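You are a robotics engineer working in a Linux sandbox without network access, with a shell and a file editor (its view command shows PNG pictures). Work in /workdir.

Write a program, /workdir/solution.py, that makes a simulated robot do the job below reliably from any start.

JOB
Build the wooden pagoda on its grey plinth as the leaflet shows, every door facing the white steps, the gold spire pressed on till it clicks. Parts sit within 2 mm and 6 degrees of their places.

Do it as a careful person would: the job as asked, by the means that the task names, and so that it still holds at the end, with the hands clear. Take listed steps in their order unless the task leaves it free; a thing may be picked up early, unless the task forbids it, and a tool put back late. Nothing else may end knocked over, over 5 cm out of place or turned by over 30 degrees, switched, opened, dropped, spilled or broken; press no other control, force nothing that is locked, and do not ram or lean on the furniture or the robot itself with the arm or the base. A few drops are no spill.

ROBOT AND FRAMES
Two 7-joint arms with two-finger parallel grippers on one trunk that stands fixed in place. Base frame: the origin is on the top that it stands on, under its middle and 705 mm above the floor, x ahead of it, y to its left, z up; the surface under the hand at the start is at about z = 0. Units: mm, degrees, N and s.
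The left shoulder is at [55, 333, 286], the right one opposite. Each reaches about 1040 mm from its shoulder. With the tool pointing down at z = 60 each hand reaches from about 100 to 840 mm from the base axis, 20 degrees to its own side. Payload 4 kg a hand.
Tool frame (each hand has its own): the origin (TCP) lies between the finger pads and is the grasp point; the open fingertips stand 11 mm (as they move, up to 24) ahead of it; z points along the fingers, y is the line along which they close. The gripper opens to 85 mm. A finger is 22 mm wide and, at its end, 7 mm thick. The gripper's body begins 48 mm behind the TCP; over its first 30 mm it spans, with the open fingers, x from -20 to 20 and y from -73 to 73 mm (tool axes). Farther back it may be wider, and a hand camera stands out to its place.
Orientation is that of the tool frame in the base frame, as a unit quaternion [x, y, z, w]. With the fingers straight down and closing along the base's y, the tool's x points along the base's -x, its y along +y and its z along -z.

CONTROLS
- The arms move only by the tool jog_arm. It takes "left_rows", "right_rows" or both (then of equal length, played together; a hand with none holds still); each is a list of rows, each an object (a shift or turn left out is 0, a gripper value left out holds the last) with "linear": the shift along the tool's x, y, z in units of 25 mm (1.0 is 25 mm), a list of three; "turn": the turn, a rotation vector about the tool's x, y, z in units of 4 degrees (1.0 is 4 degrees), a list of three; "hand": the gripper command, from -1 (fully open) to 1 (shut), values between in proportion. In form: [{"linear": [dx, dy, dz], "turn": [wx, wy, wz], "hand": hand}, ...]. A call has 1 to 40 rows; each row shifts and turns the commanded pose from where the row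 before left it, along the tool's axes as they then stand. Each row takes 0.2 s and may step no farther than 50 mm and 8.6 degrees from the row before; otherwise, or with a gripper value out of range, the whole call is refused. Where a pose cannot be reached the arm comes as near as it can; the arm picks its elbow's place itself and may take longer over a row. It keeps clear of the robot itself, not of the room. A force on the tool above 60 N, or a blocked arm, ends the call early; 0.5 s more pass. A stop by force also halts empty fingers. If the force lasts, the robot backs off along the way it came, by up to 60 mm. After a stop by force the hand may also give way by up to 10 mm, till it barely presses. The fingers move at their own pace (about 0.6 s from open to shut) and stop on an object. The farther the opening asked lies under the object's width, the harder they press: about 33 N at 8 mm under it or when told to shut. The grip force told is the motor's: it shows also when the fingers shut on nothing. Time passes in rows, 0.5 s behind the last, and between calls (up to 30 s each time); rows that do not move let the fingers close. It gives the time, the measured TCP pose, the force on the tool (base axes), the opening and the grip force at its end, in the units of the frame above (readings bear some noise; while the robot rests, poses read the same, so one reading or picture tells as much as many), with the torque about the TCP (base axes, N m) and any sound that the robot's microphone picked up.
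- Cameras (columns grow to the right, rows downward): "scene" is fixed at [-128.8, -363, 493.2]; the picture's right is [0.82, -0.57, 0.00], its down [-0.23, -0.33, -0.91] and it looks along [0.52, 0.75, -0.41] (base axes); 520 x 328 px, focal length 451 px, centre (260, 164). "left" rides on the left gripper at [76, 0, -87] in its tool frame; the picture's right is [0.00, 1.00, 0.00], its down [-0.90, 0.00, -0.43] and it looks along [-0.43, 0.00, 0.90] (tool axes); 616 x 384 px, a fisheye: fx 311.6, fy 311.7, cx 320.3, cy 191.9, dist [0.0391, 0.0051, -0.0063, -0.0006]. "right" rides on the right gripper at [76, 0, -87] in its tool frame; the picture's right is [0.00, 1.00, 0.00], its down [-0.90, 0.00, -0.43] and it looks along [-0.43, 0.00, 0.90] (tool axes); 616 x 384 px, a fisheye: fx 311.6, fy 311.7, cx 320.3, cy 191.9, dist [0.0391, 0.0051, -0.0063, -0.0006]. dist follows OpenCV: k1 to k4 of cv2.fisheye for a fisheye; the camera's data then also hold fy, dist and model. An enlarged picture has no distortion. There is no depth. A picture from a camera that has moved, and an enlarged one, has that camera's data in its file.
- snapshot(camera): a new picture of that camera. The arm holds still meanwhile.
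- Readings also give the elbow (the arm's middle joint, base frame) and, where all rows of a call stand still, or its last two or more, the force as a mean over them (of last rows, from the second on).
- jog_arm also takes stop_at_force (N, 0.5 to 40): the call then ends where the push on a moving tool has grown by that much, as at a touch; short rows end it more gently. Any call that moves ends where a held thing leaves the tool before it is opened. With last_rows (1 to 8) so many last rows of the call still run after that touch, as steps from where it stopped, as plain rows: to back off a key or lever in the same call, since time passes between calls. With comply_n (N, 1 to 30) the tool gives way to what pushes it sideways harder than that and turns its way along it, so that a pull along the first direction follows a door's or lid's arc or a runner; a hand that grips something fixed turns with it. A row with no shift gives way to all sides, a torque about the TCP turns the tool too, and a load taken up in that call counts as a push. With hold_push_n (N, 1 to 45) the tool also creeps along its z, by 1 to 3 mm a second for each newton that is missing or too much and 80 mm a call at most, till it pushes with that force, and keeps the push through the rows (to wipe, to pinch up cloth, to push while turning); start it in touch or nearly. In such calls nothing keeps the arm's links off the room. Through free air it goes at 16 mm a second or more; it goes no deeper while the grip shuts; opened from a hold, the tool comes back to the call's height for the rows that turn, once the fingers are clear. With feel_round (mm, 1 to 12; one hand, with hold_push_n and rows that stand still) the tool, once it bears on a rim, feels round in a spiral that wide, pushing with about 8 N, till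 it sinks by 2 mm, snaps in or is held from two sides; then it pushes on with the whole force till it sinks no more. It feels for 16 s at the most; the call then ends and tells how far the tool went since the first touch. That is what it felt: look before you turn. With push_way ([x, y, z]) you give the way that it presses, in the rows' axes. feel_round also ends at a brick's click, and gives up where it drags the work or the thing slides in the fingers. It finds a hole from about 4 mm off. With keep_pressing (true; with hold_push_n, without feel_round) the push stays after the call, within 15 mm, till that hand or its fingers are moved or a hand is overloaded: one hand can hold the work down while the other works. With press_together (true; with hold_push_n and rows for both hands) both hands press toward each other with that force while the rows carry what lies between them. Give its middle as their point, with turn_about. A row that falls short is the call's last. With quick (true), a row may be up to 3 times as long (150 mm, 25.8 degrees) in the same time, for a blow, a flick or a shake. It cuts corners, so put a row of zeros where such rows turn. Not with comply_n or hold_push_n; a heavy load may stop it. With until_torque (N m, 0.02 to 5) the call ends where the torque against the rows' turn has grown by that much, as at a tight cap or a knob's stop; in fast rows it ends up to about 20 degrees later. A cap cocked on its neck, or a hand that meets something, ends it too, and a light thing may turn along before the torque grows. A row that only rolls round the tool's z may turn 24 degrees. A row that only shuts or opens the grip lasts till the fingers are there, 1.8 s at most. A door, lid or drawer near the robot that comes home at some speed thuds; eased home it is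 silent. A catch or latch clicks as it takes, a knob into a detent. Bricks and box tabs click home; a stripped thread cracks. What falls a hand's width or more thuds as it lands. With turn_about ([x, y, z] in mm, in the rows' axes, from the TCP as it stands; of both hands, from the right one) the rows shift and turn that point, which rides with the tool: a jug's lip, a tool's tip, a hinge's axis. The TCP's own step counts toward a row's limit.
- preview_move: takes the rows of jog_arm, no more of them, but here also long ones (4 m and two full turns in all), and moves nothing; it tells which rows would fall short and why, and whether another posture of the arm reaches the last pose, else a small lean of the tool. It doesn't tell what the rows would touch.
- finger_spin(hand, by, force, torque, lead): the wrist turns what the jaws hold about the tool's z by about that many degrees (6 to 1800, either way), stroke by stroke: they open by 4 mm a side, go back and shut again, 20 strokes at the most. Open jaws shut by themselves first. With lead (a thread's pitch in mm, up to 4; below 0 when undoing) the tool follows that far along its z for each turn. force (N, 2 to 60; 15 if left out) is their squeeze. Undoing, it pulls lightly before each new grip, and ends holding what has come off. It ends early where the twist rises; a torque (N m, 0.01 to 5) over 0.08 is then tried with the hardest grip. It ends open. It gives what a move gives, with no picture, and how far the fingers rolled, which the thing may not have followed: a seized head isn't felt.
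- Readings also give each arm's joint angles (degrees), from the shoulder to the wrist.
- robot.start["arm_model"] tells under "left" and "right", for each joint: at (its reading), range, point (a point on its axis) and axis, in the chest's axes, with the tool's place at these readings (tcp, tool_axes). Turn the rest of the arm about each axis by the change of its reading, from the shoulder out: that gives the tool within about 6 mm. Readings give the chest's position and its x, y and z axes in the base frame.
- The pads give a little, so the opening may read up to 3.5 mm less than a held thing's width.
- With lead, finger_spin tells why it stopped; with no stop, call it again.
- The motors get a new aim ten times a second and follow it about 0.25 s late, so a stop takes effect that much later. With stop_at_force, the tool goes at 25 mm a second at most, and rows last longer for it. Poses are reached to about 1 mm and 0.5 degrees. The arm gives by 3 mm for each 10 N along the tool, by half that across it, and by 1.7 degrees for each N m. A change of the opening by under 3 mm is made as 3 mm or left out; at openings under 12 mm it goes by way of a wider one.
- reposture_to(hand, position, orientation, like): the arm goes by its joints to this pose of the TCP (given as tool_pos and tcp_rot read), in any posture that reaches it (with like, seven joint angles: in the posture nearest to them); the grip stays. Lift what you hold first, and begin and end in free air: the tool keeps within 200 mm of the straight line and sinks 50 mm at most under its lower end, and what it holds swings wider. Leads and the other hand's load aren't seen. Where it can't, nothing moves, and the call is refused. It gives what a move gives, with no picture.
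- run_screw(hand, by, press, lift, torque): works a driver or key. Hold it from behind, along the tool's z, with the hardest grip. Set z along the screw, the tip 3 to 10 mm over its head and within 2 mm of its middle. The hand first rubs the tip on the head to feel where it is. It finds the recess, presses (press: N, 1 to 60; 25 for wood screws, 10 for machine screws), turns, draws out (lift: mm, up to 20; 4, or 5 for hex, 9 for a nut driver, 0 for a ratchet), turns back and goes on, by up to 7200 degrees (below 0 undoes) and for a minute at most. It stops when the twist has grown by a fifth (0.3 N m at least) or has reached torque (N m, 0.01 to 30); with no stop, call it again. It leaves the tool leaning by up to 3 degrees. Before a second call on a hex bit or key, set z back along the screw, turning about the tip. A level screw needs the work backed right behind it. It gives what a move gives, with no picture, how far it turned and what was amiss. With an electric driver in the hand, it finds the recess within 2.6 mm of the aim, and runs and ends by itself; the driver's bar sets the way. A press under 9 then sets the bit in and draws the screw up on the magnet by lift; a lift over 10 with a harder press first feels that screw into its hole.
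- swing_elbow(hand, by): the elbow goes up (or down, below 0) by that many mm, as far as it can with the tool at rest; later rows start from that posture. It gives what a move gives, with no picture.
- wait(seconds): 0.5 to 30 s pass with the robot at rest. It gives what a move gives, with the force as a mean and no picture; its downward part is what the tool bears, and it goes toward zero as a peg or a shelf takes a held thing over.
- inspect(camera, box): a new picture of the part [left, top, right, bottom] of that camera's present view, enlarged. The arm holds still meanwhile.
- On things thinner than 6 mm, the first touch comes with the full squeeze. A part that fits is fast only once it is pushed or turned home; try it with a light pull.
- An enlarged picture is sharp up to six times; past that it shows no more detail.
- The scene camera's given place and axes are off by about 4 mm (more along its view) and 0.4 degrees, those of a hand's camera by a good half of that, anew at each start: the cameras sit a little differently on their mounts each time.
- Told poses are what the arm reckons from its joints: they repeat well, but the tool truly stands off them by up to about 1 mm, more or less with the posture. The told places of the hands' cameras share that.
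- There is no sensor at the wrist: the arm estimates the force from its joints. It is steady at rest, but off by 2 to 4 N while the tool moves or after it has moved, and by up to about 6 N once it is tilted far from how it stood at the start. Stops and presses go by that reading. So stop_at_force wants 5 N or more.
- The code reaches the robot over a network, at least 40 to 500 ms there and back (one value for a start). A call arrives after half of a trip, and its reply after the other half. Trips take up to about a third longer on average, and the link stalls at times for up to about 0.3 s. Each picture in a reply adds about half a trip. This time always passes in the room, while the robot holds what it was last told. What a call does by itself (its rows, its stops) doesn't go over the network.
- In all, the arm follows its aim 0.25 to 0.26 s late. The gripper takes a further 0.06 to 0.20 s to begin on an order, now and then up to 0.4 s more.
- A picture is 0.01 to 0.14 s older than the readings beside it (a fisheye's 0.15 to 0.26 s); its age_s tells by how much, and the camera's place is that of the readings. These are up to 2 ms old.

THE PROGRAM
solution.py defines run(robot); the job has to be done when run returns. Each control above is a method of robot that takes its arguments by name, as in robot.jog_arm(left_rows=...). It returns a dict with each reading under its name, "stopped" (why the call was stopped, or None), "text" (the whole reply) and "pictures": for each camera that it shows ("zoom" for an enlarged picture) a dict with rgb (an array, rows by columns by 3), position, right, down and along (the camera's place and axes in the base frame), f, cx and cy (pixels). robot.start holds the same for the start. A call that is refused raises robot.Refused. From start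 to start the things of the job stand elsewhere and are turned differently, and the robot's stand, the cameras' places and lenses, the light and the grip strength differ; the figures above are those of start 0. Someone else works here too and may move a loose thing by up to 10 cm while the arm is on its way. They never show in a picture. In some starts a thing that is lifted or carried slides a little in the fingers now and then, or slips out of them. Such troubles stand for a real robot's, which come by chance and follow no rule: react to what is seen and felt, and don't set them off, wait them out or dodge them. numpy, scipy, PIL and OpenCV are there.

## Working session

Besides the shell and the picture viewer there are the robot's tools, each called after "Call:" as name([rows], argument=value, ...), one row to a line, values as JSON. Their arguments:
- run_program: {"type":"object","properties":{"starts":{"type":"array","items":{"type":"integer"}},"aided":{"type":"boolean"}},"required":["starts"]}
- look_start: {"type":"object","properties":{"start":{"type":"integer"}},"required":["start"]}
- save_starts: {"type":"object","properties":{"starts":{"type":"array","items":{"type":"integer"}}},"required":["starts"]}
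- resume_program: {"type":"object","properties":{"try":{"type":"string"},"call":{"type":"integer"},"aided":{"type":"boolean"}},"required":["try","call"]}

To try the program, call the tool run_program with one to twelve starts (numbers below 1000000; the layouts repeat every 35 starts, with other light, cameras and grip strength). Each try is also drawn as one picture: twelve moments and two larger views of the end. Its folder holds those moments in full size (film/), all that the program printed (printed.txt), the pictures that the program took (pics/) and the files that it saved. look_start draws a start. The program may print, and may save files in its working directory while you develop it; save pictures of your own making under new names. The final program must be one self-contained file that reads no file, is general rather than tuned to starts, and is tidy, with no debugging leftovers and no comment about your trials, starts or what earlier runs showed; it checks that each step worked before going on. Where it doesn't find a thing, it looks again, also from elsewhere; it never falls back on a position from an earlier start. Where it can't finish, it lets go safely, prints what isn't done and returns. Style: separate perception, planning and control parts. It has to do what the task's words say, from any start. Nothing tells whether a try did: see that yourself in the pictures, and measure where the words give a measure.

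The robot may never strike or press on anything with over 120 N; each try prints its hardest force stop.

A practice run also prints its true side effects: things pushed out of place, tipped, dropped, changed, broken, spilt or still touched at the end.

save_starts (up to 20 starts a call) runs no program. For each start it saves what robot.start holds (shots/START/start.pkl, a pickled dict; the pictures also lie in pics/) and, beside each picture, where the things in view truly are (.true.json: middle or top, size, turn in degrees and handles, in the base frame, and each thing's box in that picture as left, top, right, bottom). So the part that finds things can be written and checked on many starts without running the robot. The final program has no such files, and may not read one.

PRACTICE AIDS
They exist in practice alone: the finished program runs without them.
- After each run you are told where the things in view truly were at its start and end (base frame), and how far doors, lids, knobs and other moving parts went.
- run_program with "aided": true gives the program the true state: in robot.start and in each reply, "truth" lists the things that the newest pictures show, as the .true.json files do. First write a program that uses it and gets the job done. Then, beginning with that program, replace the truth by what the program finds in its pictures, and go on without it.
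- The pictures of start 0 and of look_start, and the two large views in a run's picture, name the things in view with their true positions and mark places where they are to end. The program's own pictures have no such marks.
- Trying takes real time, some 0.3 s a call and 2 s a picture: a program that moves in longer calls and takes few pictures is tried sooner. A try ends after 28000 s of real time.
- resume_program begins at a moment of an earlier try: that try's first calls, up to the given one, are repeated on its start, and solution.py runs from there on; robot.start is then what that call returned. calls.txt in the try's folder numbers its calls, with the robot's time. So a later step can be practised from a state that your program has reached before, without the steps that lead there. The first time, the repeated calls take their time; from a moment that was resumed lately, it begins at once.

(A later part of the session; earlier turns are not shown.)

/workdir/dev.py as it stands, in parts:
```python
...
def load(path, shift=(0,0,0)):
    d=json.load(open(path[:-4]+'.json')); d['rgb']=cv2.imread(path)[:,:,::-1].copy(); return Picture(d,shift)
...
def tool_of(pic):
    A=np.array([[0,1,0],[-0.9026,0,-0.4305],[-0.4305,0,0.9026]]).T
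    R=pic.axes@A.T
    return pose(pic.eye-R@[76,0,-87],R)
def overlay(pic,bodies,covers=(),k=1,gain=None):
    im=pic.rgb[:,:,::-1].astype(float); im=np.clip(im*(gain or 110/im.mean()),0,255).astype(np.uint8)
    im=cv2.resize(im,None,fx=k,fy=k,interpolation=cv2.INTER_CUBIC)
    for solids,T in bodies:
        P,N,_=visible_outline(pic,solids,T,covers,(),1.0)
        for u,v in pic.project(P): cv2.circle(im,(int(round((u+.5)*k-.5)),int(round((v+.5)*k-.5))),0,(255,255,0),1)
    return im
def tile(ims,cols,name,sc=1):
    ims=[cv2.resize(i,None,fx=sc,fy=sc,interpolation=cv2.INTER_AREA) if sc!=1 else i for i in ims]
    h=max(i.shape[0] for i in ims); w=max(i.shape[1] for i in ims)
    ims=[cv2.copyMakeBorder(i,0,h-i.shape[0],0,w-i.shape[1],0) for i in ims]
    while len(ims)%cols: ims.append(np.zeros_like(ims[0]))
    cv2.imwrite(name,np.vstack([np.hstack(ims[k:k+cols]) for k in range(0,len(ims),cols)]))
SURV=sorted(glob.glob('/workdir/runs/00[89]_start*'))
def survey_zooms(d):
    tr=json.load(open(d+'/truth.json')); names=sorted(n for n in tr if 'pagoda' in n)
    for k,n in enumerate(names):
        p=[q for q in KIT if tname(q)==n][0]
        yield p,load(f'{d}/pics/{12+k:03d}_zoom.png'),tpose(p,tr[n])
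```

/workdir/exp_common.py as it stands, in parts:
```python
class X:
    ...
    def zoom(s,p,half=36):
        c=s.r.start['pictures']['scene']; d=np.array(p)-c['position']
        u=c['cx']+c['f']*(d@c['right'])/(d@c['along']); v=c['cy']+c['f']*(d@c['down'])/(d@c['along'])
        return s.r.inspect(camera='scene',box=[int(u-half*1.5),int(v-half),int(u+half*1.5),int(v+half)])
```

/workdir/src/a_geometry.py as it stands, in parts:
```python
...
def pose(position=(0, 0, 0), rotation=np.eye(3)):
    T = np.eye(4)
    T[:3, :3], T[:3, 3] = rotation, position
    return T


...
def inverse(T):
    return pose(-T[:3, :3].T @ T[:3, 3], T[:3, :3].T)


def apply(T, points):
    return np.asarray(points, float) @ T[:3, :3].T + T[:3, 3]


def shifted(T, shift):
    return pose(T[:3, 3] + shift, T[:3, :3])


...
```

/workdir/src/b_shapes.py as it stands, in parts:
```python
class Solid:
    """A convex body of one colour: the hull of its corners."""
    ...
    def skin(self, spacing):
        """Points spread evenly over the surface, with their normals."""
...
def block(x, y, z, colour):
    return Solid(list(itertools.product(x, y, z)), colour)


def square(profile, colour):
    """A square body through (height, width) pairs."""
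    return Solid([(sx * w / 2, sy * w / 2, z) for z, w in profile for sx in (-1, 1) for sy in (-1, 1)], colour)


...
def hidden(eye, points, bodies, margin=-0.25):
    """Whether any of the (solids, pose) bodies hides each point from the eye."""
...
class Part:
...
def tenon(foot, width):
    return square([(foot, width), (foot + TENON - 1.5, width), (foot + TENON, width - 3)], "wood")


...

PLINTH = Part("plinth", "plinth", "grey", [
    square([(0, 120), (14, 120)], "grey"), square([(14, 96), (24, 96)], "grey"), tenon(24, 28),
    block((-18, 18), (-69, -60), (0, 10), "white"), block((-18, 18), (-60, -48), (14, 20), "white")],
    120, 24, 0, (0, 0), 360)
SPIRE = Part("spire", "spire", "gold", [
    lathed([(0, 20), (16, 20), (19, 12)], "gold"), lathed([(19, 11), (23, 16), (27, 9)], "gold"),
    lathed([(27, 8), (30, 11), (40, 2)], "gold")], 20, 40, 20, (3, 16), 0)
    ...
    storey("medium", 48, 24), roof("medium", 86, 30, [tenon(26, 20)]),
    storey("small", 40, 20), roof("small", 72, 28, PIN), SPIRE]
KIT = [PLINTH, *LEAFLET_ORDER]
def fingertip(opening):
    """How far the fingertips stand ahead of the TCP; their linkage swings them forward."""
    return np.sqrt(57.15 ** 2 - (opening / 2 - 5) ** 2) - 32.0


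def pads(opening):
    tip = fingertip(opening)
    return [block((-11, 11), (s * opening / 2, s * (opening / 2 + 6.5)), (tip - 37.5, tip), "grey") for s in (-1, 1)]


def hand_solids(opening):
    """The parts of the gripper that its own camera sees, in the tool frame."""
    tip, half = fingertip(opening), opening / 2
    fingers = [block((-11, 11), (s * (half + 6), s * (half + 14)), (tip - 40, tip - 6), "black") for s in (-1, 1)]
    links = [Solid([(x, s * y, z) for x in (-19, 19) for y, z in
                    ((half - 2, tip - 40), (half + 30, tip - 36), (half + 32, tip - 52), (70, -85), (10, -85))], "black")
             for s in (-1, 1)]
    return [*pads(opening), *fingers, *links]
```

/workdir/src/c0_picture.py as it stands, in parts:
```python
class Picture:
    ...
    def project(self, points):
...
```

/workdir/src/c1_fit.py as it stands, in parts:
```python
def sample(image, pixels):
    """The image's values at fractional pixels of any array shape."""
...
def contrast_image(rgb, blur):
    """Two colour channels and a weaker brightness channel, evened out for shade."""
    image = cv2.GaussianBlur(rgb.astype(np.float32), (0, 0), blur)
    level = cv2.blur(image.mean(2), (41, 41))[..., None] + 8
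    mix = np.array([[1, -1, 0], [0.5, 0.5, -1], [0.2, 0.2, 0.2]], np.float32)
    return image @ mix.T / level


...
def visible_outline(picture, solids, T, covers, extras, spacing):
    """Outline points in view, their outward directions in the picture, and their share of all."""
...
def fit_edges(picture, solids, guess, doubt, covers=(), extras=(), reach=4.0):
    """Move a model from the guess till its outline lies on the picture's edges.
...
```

View /workdir/v/a.png

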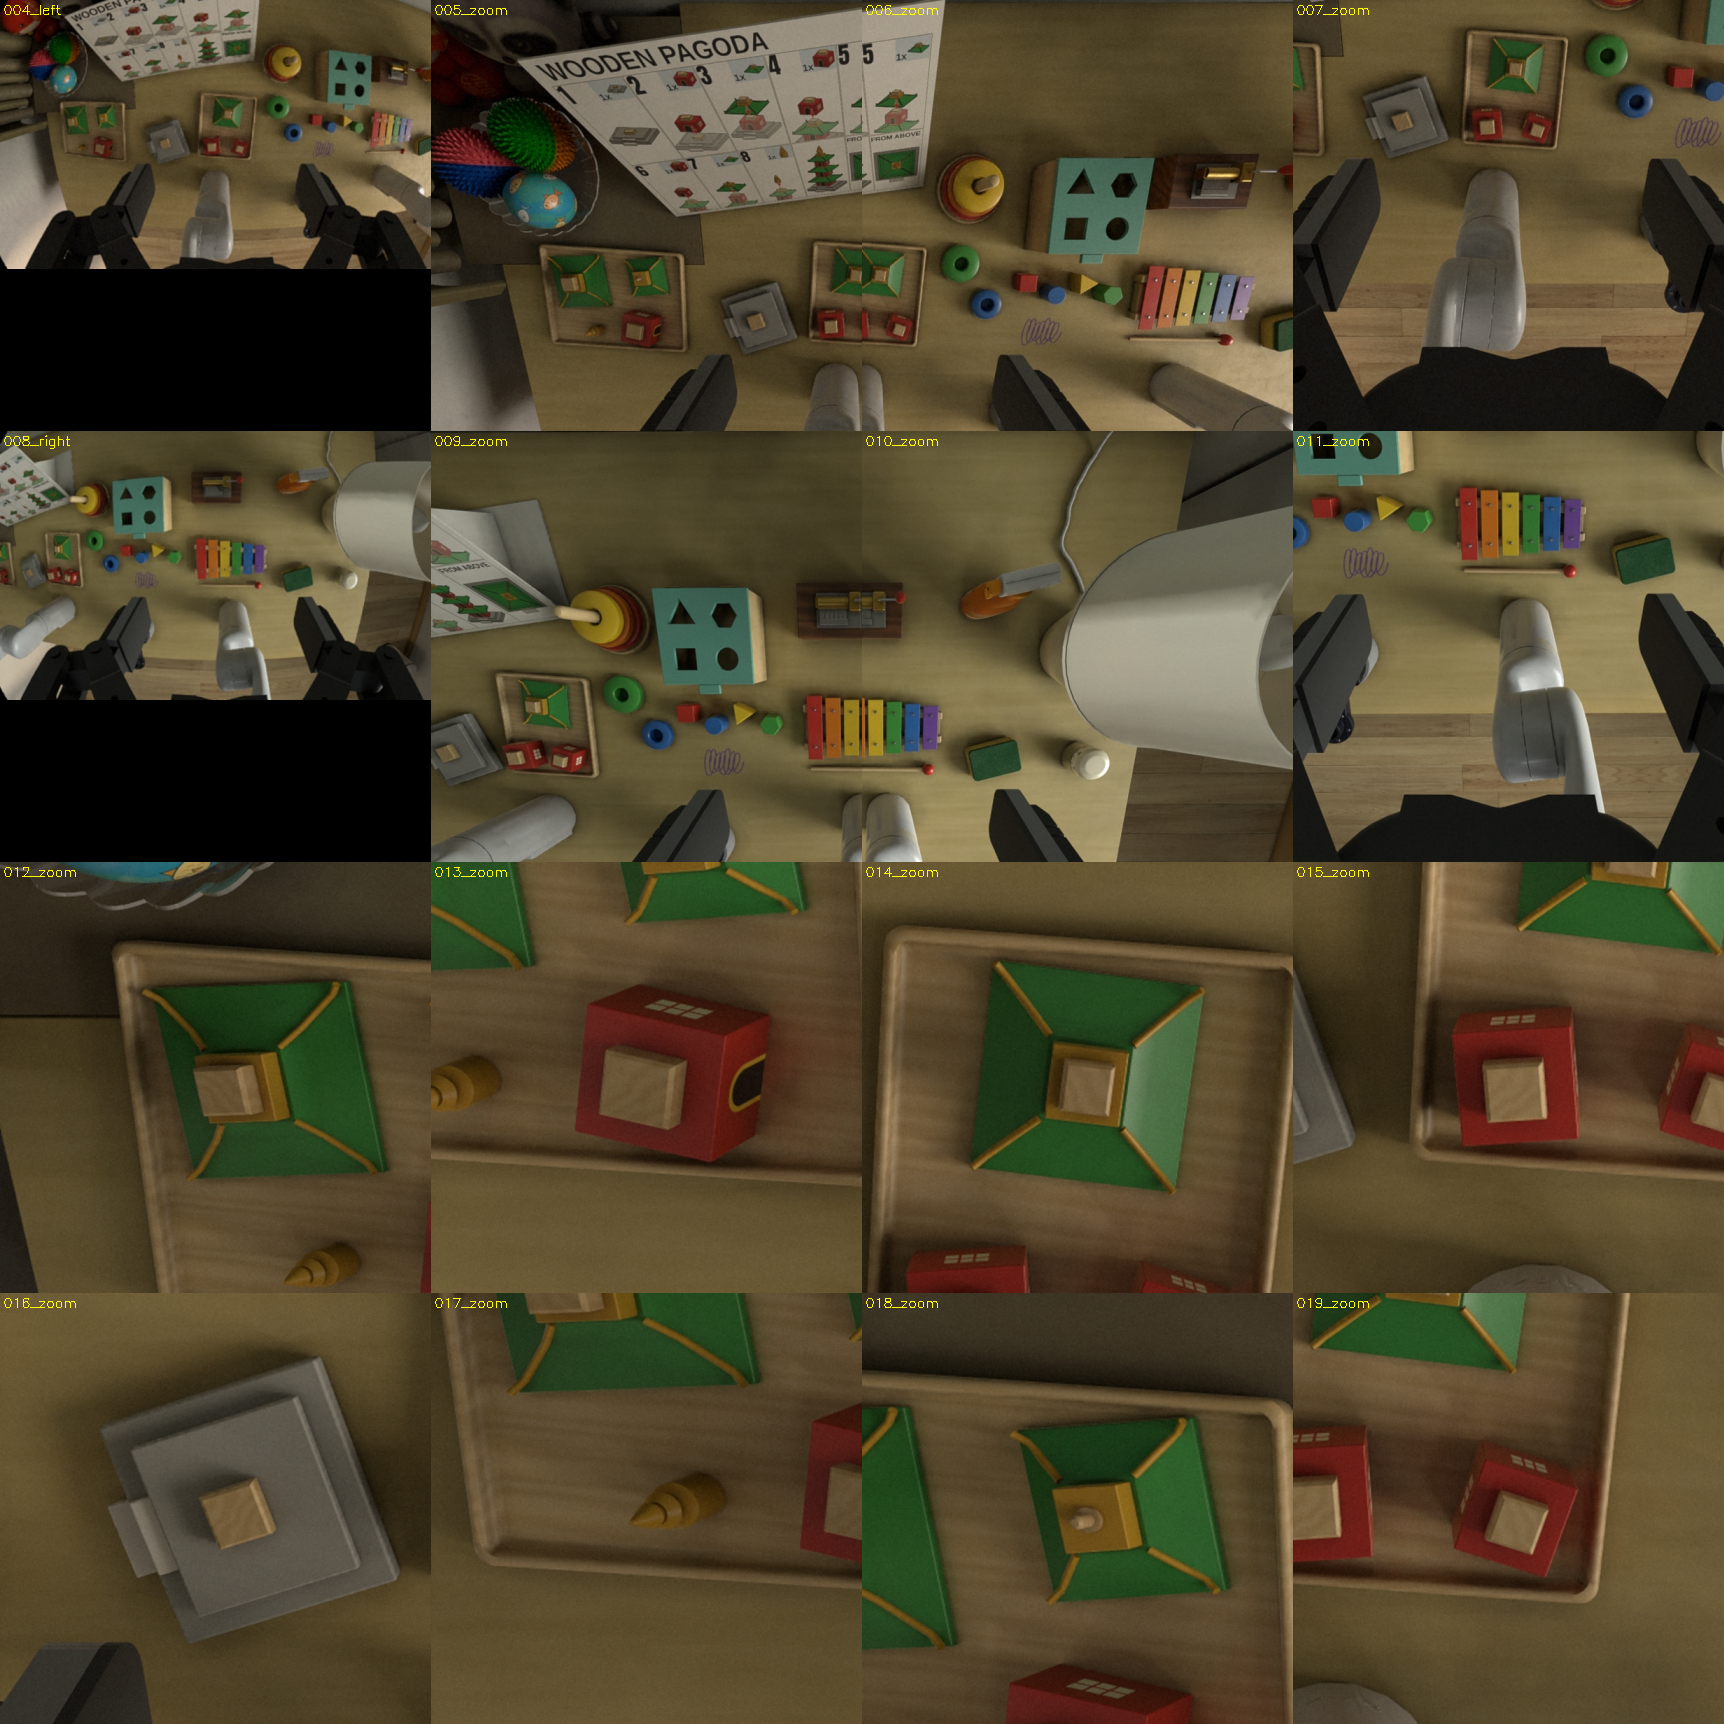

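```bash
cd /workdir; python3 - <<'E'
s=open('dev.py').read()
s=s.replace("load(f'{d}/pics/{12+k:03d}_zoom.png')","load(sorted(glob.glob(d+'/pics/*zoom.png'))[6+k])")
open('dev.py','w').write(s)
E
cat > dims.py <<'E'
exec(open('dev.py').read())
from scipy.optimize import minimize
def strength_map(pic,blur=1.2):
    im=contrast_image(pic.rgb,blur); return im
def score(pic,im,solids,T,extras=(),covers=()):
    P,N,_=visible_outline(pic,solids,T,covers,extras,1.0)
    px=pic.project(P); g=np.linalg.norm(sample(im,px+N)-sample(im,px-N),axis=1)
    return np.sqrt(g).mean()
def tune(name,build,x0,data,doubt,extras=(),rounds=3,span=(3,1.5,0.6)):
    x=dict(x0); ims=[strength_map(p) for p,_ in data]; Ts=[T for _,T in data]
    for r in range(rounds):
        S=build(**x); fits=[fit_edges(p,S,T,doubt,extras=extras,reach=5 if r==0 else 2) for (p,_),T in zip(data,Ts)]; Ts=[f.pose for f in fits]
        for k in x:
            c=x[k]+np.linspace(-span[r],span[r],13)
            sc=[np.mean([score(p,im,S,T,extras) for (p,_),im,T in zip(data,ims,Ts)]) for S in (build(**{**x,k:v}) for v in c)]
            x[k]=round(float(c[np.argmax(sc)]),2)
    print(name,x,'agree',np.round([f.agreement for f in fits],2),'dz',np.round([T[2,3]-d[1][2,3] for T,d in zip(Ts,data)],1),flush=True)
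    return x,Ts
if __name__=='__main__':
    D={}
    for d in SURV:
        for p,pic,T in survey_zooms(d): D.setdefault(p.name,[]).append((pic,T))
    db=[8,8,0.01,0,0,5]
    for p,t in zip(LEAFLET_ORDER[:6:2],(28,24,20)):
        tune(p.name,lambda w,h,t:[square([(0,w),(h,w)],'red'),tenon(h,t)],dict(t=t,w=p.width,h=34),D[p.name],db)
    for p,t in zip(LEAFLET_ORDER[1:6:2],(24,20,0)):
        tune(p.name,lambda w,e,c,h,t=0:[square([(0,w),(e,w),(h,c+2)],'g'),square([(h,c),(26,c)],'g')]+([tenon(26,t)] if t else PIN),dict(c=p.grip_width,w=p.width,e=4,h=16,**({'t':t} if t else {})),D[p.name],db,p.extras)
    tune('plinth',lambda w,u,h,t,s,s1,s2,y2:[square([(0,w),(h,w)],'g'),square([(h,u),(24,u)],'g'),tenon(24,t),block((-s,s),(-69,-60),(0,s1),'w'),block((-s,s),(-y2,-u/2),(h,s2),'w')],dict(w=120,u=96,h=14,t=28,s=18,s1=10,s2=20,y2=60),D['plinth'],db,rounds=4,span=(3,3,1.5,0.6))
E
time python3 dims.py
```

```text
large storey {'t': 27.9, 'w': 55.6, 'h': 34.0} agree [0.92 0.95 1.   0.32 0.83 0.99 0.98 0.91 0.47] dz [-0.  0. -0. -0. -0. -0.  0.  0.  0.]
medium storey {'t': 23.85, 'w': 47.4, 'h': 34.0} agree [0.98 0.99 0.69 0.37 0.97 0.97 0.94 0.63 0.99] dz [-0. -0.  0. -0. -0. -0. -0.  0. -0.]
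small storey {'t': 19.85, 'w': 39.6, 'h': 34.1} agree [1.   1.   0.83 0.35 0.98 1.   0.97 0.93 0.99] dz [-0. -0.  0. -0. -0. -0. -0.  0.  0.]
large roof {'c': 34.0, 'w': 99.75, 'e': 3.75, 'h': 16.2, 't': 23.75} agree [0.73 0.84 0.99 0.34 0.34 0.58 0.99 0.85 0.98] dz [-0.  0. -0. -0. -0. -0.  0.  0. -0.]
medium roof {'c': 29.9, 'w': 85.15, 'e': 5.2, 'h': 17.35, 't': 19.8} agree [0.99 0.98 0.7  0.4  0.7  0.87 0.91 0.74 1.  ] dz [-0. -0.  0. -0. -0. -0. -0.  0. -0.]
small roof {'c': 25.6, 'w': 71.5, 'e': 3.6, 'h': 15.2} agree [0.93 0.94 0.93 0.13 0.82 0.46 0.89 0.72 0.94] dz [-0.  0. -0.  0. -0. -0.  0. -0.  0.]
plinth {'w': 120.0, 'u': 91.75, 'h': 14.25, 't': 27.6, 's': 19.8, 's1': 7.9, 's2': 21.65, 'y2': 60.6} agree [0.47 0.55 0.72 0.22 0.38 0.69 0.54 0.68 0.5 ] dz [ 0. -0.  0.  0. -0. -0. -0.  0. -0.]
real	0m26.921s
user	0m26.410s
sys	0m0.668s
```

```bash
cd /workdir; sed -i 's/roof("small", 72, 28, PIN)/roof("small", 72, 26, PIN)/; s/square(\[(14, 96), (24, 96)\]/square([(14, 92), (24, 92)]/; s/block((-18, 18), (-69, -60), (0, 10), "white"), block((-18, 18), (-60, -48), (14, 20), "white")/block((-20, 20), (-69, -60), (0, 8), "white"), block((-20, 20), (-60, -46), (14, 20), "white")/' src/b_shapes.py
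cat > t1.py <<'E'
exec(open('dev.py').read())
ims=[]
for d in SURV:
    out=[]
    for p,pic,T in survey_zooms(d):
        f=fit_edges(pic,p.solids,T,[8,8,20,0,0,5 if p.period else 0],extras=p.extras,reach=6)
        f=fit_edges(pic,p.solids,f.pose,[8,8,30,0,0,5 if p.period else 0],extras=p.extras,reach=2)
        out.append(f"{p.name[:1]}{p.kind[:2]} z{f.pose[2,3]-T[2,3]:.0f} a{f.agreement:.2f}")
        if d[-7:] in ('start18','start24') and p.name in('plinth','large roof','large storey'): ims.append(overlay(pic,[(p.solids,f.pose)])[70:550,70:550])
    print(d[-7:],' | '.join(out), pic.focal)
tile(ims,3,'v/a.png')
E
python3 t1.py
```

```text
_start2 lro z-7 a0.99 | lst z-8 a0.99 | mro z-4 a0.99 | mst z-7 a0.98 | ppl z-7 a0.71 | ssp z-12 a0.98 | sro z-8 a0.91 | sst z-7 a1.00 [2297.9 2297.9]
start11 lro z1 a1.00 | lst z-0 a0.98 | mro z-7 a1.00 | mst z-10 a1.00 | ppl z-22 a0.63 | ssp z1 a0.80 | sro z-2 a0.92 | sst z-7 a1.00 [2297.9 2297.9]
start12 lro z-2 a0.99 | lst z-4 a1.00 | mro z3 a1.00 | mst z1 a0.93 | ppl z2 a0.63 | ssp z-2 a0.85 | sro z-6 a0.95 | sst z0 a1.00 [2297.9 2297.9]
start18 lro z-11 a0.56 | lst z-13 a0.42 | mro z-9 a0.96 | mst z-11 a0.45 | ppl z-11 a0.33 | ssp z8 a0.09 | sro z-12 a0.49 | sst z-10 a0.36 [2297.9 2297.9]
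start24 lro z-10 a0.97 | lst z-9 a0.97 | mro z-9 a0.86 | mst z-10 a0.99 | ppl z-7 a0.62 | ssp z-10 a0.97 | sro z-11 a0.94 | sst z-6 a0.97 [2297.9 2297.9]
_start3 lro z-5 a0.97 | lst z-6 a0.99 | mro z-6 a1.00 | mst z-7 a0.96 | ppl z-1 a0.68 | ssp z-6 a0.96 | sro z-8 a0.89 | sst z-8 a1.00 [2297.9 2297.9]
start31 lro z2 a0.88 | lst z-1 a1.00 | mro z-5 a0.97 | mst z-7 a0.94 | ppl z-8 a0.55 | ssp z3 a0.92 | sro z-5 a0.95 | sst z-8 a0.97 [2297.9 2297.9]
start33 lro z1 a0.99 | lst z-1 a1.00 | mro z1 a1.00 | mst z2 a1.00 | ppl z3 a0.73 | ssp z-3 a0.98 | sro z-1 a0.92 | sst z-1 a1.00 [2297.9 2297.9]
_start7 lro z-2 a0.99 | lst z-3 a1.00 | mro z-7 a1.00 | mst z-9 a0.99 | ppl z-11 a0.64 | ssp z-3 a0.82 | sro z-5 a0.95 | sst z-6 a0.99 [2297.9 2297.9]
```

View /workdir/v/a.png

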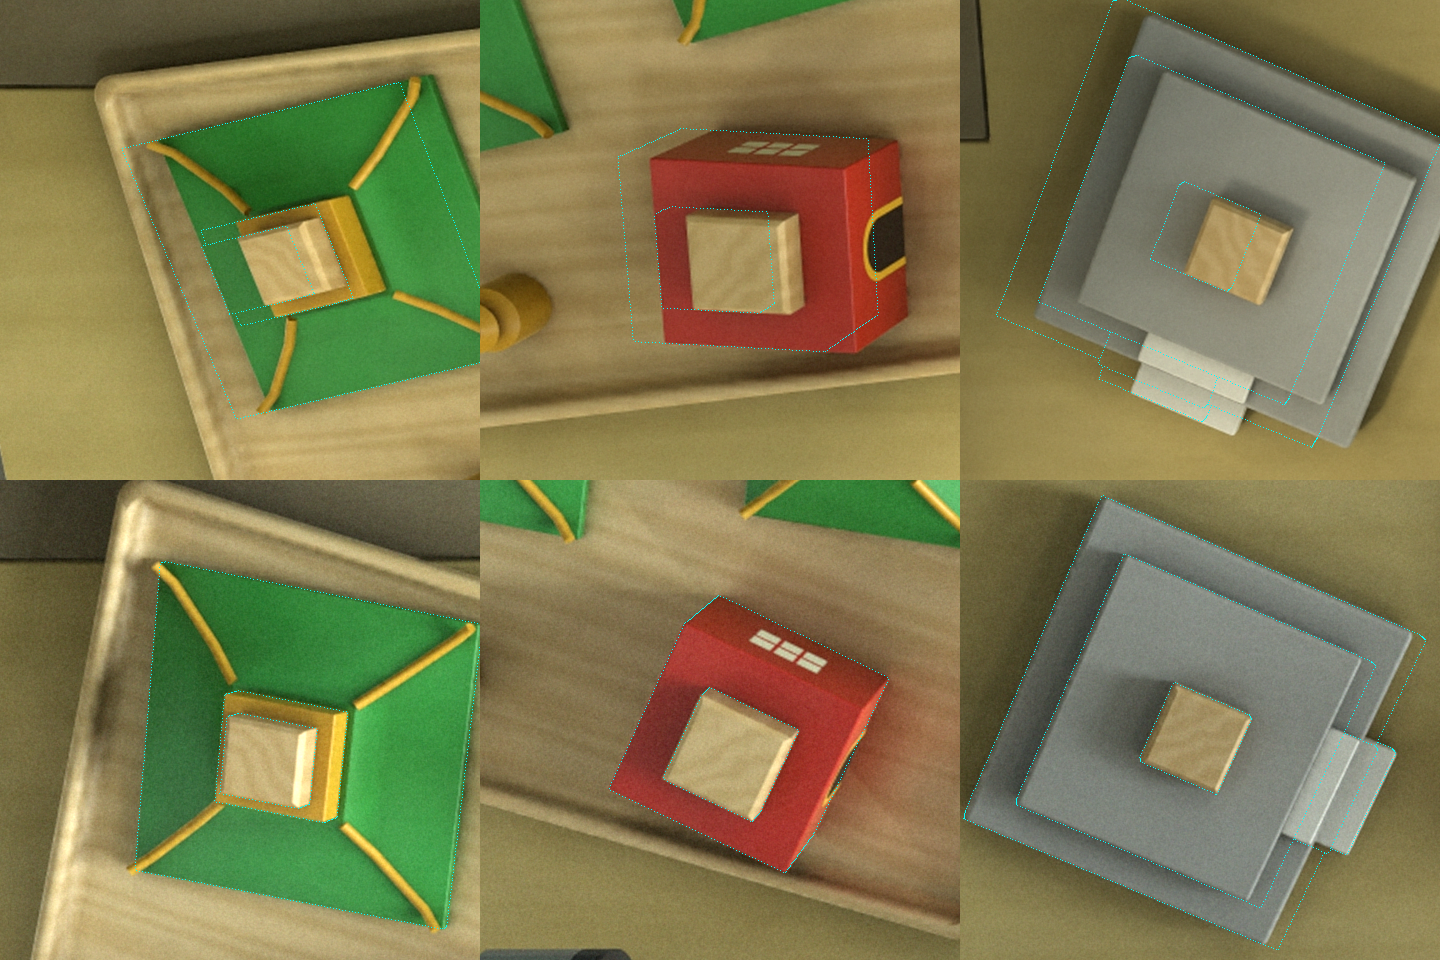

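```bash
cd /workdir; cat > t2.py <<'E'
__name__='x'; exec(open('dims.py').read())
D=[]
for d in SURV:
    if d.endswith('18'): continue
    for p,pic,T in survey_zooms(d):
        if p is PLINTH: D.append((pic,T))
def pl(w,b,f,u,ub,uf,h,t,s,s1,s2,y1,y2):
    return [block((-w,w),(-f,b),(0,h),'g'),block((-u,u),(-uf,ub),(h,24),'g'),tenon(24,t),block((-s,s),(-y1,-f),(0,s1),'w'),block((-s,s),(-y2,-uf),(h,s2),'w')]
tune('plinth',pl,dict(f=57,uf=43,w=60,b=60,u=46,ub=46,h=14,t=28,s=20,s1=8,s2=20,y1=69,y2=58),D,[8,8,8,0,0,5],rounds=5,span=(3,3,2,1.5,0.6))
ims=[]
for d in SURV:
    z=sorted(glob.glob(d+'/pics/*zoom.png')); out=[]
    for k in (2,5):
        pic=load(z[k]); T=tool_of(pic); S=pads(85.2); cov=[(hand_solids(85.2)[2:],T)]
        f=fit_edges(pic,S,T,[4,4,4,0,0,0],reach=4)
        e=(inverse(T)@f.pose)[:3,3]; out.append(f'{e} a{f.agreement:.2f}')
        if len(ims)<3 and k==2: ims.append(overlay(pic,[(S,f.pose)],k=2,gain=3)[400:950])
    print(d[-7:],out)
tile(ims[:2],1,'v/a.png')
E
python3 t2.py
```

```text
plinth {'f': 55.1, 'uf': 40.6, 'w': 60.0, 'b': 60.0, 'u': 45.6, 'ub': 45.9, 'h': 14.58, 't': 27.83, 's': 19.83, 's1': 7.58, 's2': 18.25, 'y1': 69.5, 'y2': 56.5} agree [0.74 0.83 0.92 0.9  0.59 0.91 0.83 0.89] dz [ -8.6 -12.3   0.3  -6.9  -1.6  -6.7  -0.1 -10.2]
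_start2 ['[1.04 0.79 2.37] a0.87', '[ 1.08 -1.2  -0.18] a0.82']
start11 ['[-0.56 -0.13 -3.15] a0.87', '[-0.99 -1.13  4.22] a0.85']
start12 ['[ 2.01 -0.24  0.27] a0.83', '[-1.51  0.25 -1.88] a0.46']
start18 ['[0.07 2.28 4.56] a0.80', '[ 3.92  0.14 -1.36] a0.87']
start24 ['[-3.41  1.28  4.28] a0.83', '[-0.84  0.23 -1.46] a0.88']
_start3 ['[-2.53  1.13  0.94] a0.91', '[ 0.63  0.29 -0.63] a0.91']
start31 ['[ 0.25  0.2  -2.88] a0.80', '[ 0.76 -1.07  2.26] a0.85']
start33 ['[ 0.1   0.83 -4.01] a0.88', '[ 2.11 -0.83 -2.49] a0.86']
_start7 ['[ 0.67  1.14 -0.79] a0.86', '[-0.46  1.46  4.24] a0.88']
```

View /workdir/v/a.png

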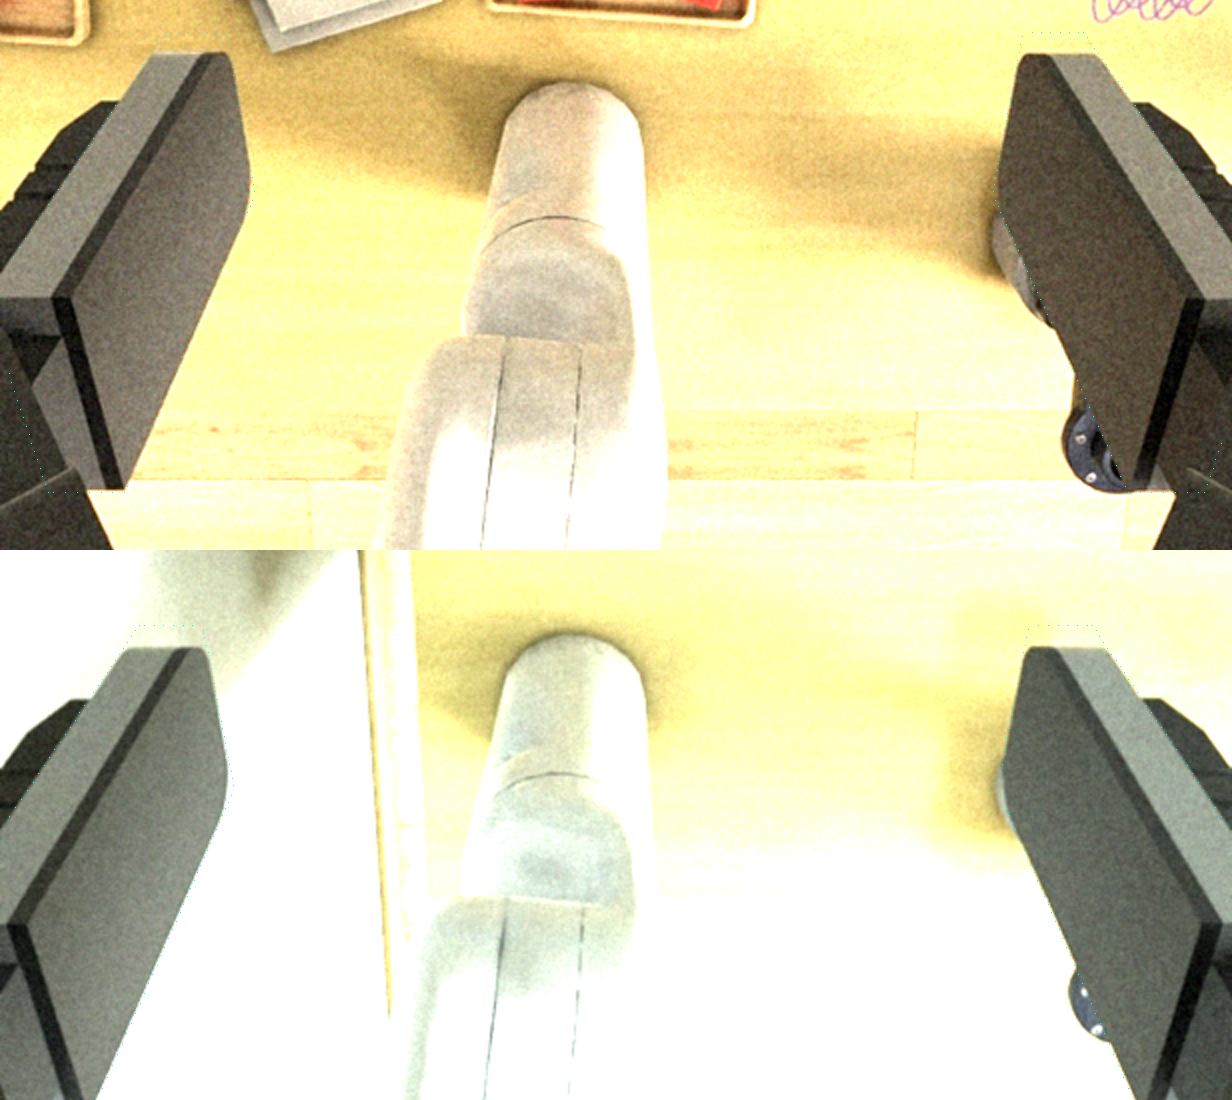

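```bash
cd /workdir; python3 - <<'E'
s=open('src/b_shapes.py').read()
a=s.index('PLINTH = Part'); b=s.index('SPIRE = Part')
s=s[:a]+'''PLINTH = Part("plinth", "plinth", "grey", [
    block((-60, 60), (-55, 60), (0, 14), "grey"), block((-46, 46), (-41, 46), (14, 24), "grey"), tenon(24, 28),
    block((-20, 20), (-69.5, -55), (0, 8), "white"), block((-20, 20), (-56, -41), (14, 19), "white")],
    120, 24, 0, (0, 0), 360)
'''+s[b:]
a=s.index('def pads'); b=s.index('def hand_solids')
s=s[:a]+'''def pads(opening):
    tip = fingertip(opening)
    profile = ((11, 37.5), (11, 4), (9.8, 1.2), (7, 0))
    return [Solid([(sx * x, sy * (opening / 2 + y), tip - back) for x, back in profile for sx in (-1, 1) for y in (0, 7)],
                  "grey") for sy in (-1, 1)]


'''+s[b:]
open('src/b_shapes.py','w').write(s)
E
cat > t3.py <<'E'
__name__='x'; exec(open('dims.py').read())
D=[]
for d in SURV:
    z=sorted(glob.glob(d+'/pics/*zoom.png'))
    for k in (2,5):
        pic=load(z[k]); D.append((pic,tool_of(pic)))
def pd(r,th,L,hw,o):
    pr=((hw,L),(hw,r),(hw-.293*r,.293*r),(hw-r,0))
    return [Solid([(sx*x,sy*(42.6+y),11-b) for x,b in pr for sx in (-1,1) for y in (o,th)],'g') for sy in (-1,1)]
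x,Ts=tune('pad',pd,dict(r=4,th=7,L=37.5,hw=11,o=0),D,[4,4,4,0,0,0],rounds=3,span=(2,1,0.5))
E_=np.array([(inverse(d[1])@T)[:3,3] for d,T in zip(D,Ts)]); print(E_.mean(0),E_.std(0))
def lc(c): c=np.log(np.asarray(c,float)+2); return np.stack([c[...,0]-c[...,1],c[...,1]-c[...,2]],-1)
for i,d in enumerate(SURV):
    C={}
    for p,pic,T in survey_zooms(d):
        best=max((fit_edges(pic,p.solids,shifted(T,(a,b,0)),[8,8,5,0,0,5],extras=p.extras,reach=6) for a in (-5,5) for b in (-7,0,7)),key=lambda f:f.agreement)
        im=cv2.GaussianBlur(pic.rgb.astype(np.float32),(0,0),2); eye=apply(inverse(best.pose),pic.eye)
        for s in p.solids:
            P,N=s.skin(3); P=P[~hidden(eye,P,[(p.solids+p.extras,np.eye(4))])]
            C.setdefault(s.colour+('S' if p is SPIRE else ''),[]).append(sample(im,pic.project(apply(best.pose,P))))
        if p in (PLINTH,SPIRE):
            a=np.linspace(0,6.28,50); r=95 if p is PLINTH else 30
            C.setdefault('desk' if p is PLINTH else 'tray',[]).append(sample(im,pic.project(best.pose[:3,3]+np.c_[r*np.cos(a),r*np.sin(a),0*a])))
    pic,T=D[2*i][0],Ts[2*i]; C['pad']=[sample(cv2.blur(pic.rgb.astype(np.float32),(5,5)),pic.project(apply(T,[(11,s*47,z) for s in(-1,1) for z in range(-20,5,2)])))]
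    print(d[-7:],' '.join(f"{k} {np.median(np.vstack(v).mean(1)):.0f}:{np.median(lc(np.vstack(v)),0)[0]:.2f},{np.median(lc(np.vstack(v)),0)[1]:.2f}" for k,v in sorted(C.items())))
E
python3 t3.py
```

```text
pad {'r': 4.0, 'th': 7.0, 'L': 37.5, 'hw': 10.67, 'o': 0.0} agree [0.93 0.93 0.98 0.93 0.99 0.98 0.87 0.96 0.94 0.98 0.96 0.98 0.94 0.95 0.99 1.   0.96 0.95] dz [-2.2  0.3  2.9 -4.6  0.   5.1 -4.9  1.8 -5.   1.1 -1.5  0.6  2.7 -2.3  3.8  2.8  0.9 -4.5]
[0.04 0.19 0.18] [1.72 1.06 2.99]
_start2 desk 62:0.18,0.56 gold 57:0.26,1.13 goldS 48:0.35,1.22 green 43:-0.65,0.83 grey 76:0.06,0.15 pad 47:0.05,0.14 red 47:0.90,0.42 tray 62:0.22,0.46 white 78:0.07,0.17 wood 79:0.22,0.45
start11 desk 86:0.04,0.43 gold 67:0.08,0.87 goldS 62:0.21,0.85 green 53:-0.72,0.71 grey 94:-0.07,0.05 pad 50:-0.06,0.09 red 56:0.64,0.29 tray 87:0.10,0.36 white 99:-0.06,0.08 wood 98:0.11,0.35
start12 desk 59:0.10,0.51 gold 55:0.14,0.93 goldS 50:0.29,0.98 green 42:-0.67,0.76 grey 68:-0.01,0.09 pad 39:0.02,0.14 red 44:0.67,0.34 tray 69:0.17,0.42 white 76:-0.01,0.09 wood 76:0.18,0.41
start18 desk 80:0.11,0.54 gold 55:0.15,0.99 goldS 50:0.26,1.10 green 45:-0.72,0.81 grey 85:0.01,0.14 pad 45:-0.04,0.12 red 45:0.70,0.40 tray 69:0.14,0.44 white 124:0.02,0.15 wood 76:0.15,0.44
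start24 desk 71:0.07,0.45 gold 61:0.17,1.02 goldS 50:0.23,1.00 green 47:-0.73,0.71 grey 74:-0.03,0.07 pad 41:-0.07,0.05 red 48:0.85,0.32 tray 62:0.12,0.39 white 99:-0.03,0.07 wood 86:0.13,0.36
_start3 desk 73:0.15,0.53 gold 63:0.24,1.05 goldS 56:0.30,0.98 green 49:-0.65,0.80 grey 85:0.07,0.15 pad 31:0.03,0.18 red 50:0.76,0.44 tray 81:0.17,0.42 white 140:0.07,0.14 wood 82:0.21,0.44
start31 desk 54:0.05,0.47 gold 49:0.10,0.91 goldS 52:0.23,0.85 green 42:-0.70,0.68 grey 67:-0.07,0.05 pad 42:-0.04,0.08 red 45:0.69,0.32 tray 70:0.13,0.38 white 55:-0.06,0.08 wood 80:0.12,0.35
start33 desk 73:0.21,0.62 gold 60:0.31,1.17 goldS 53:0.39,1.22 green 45:-0.59,0.90 grey 82:0.11,0.22 pad 55:0.09,0.21 red 50:0.93,0.51 tray 74:0.26,0.53 white 85:0.11,0.23 wood 81:0.27,0.52
_start7 desk 40:0.10,0.58 gold 47:0.11,0.98 goldS 45:0.21,0.89 green 39:-0.78,0.75 grey 52:-0.02,0.11 pad 26:-0.07,0.11 red 38:0.74,0.38 tray 61:0.10,0.38 white 73:-0.01,0.11 wood 64:0.14,0.41
```

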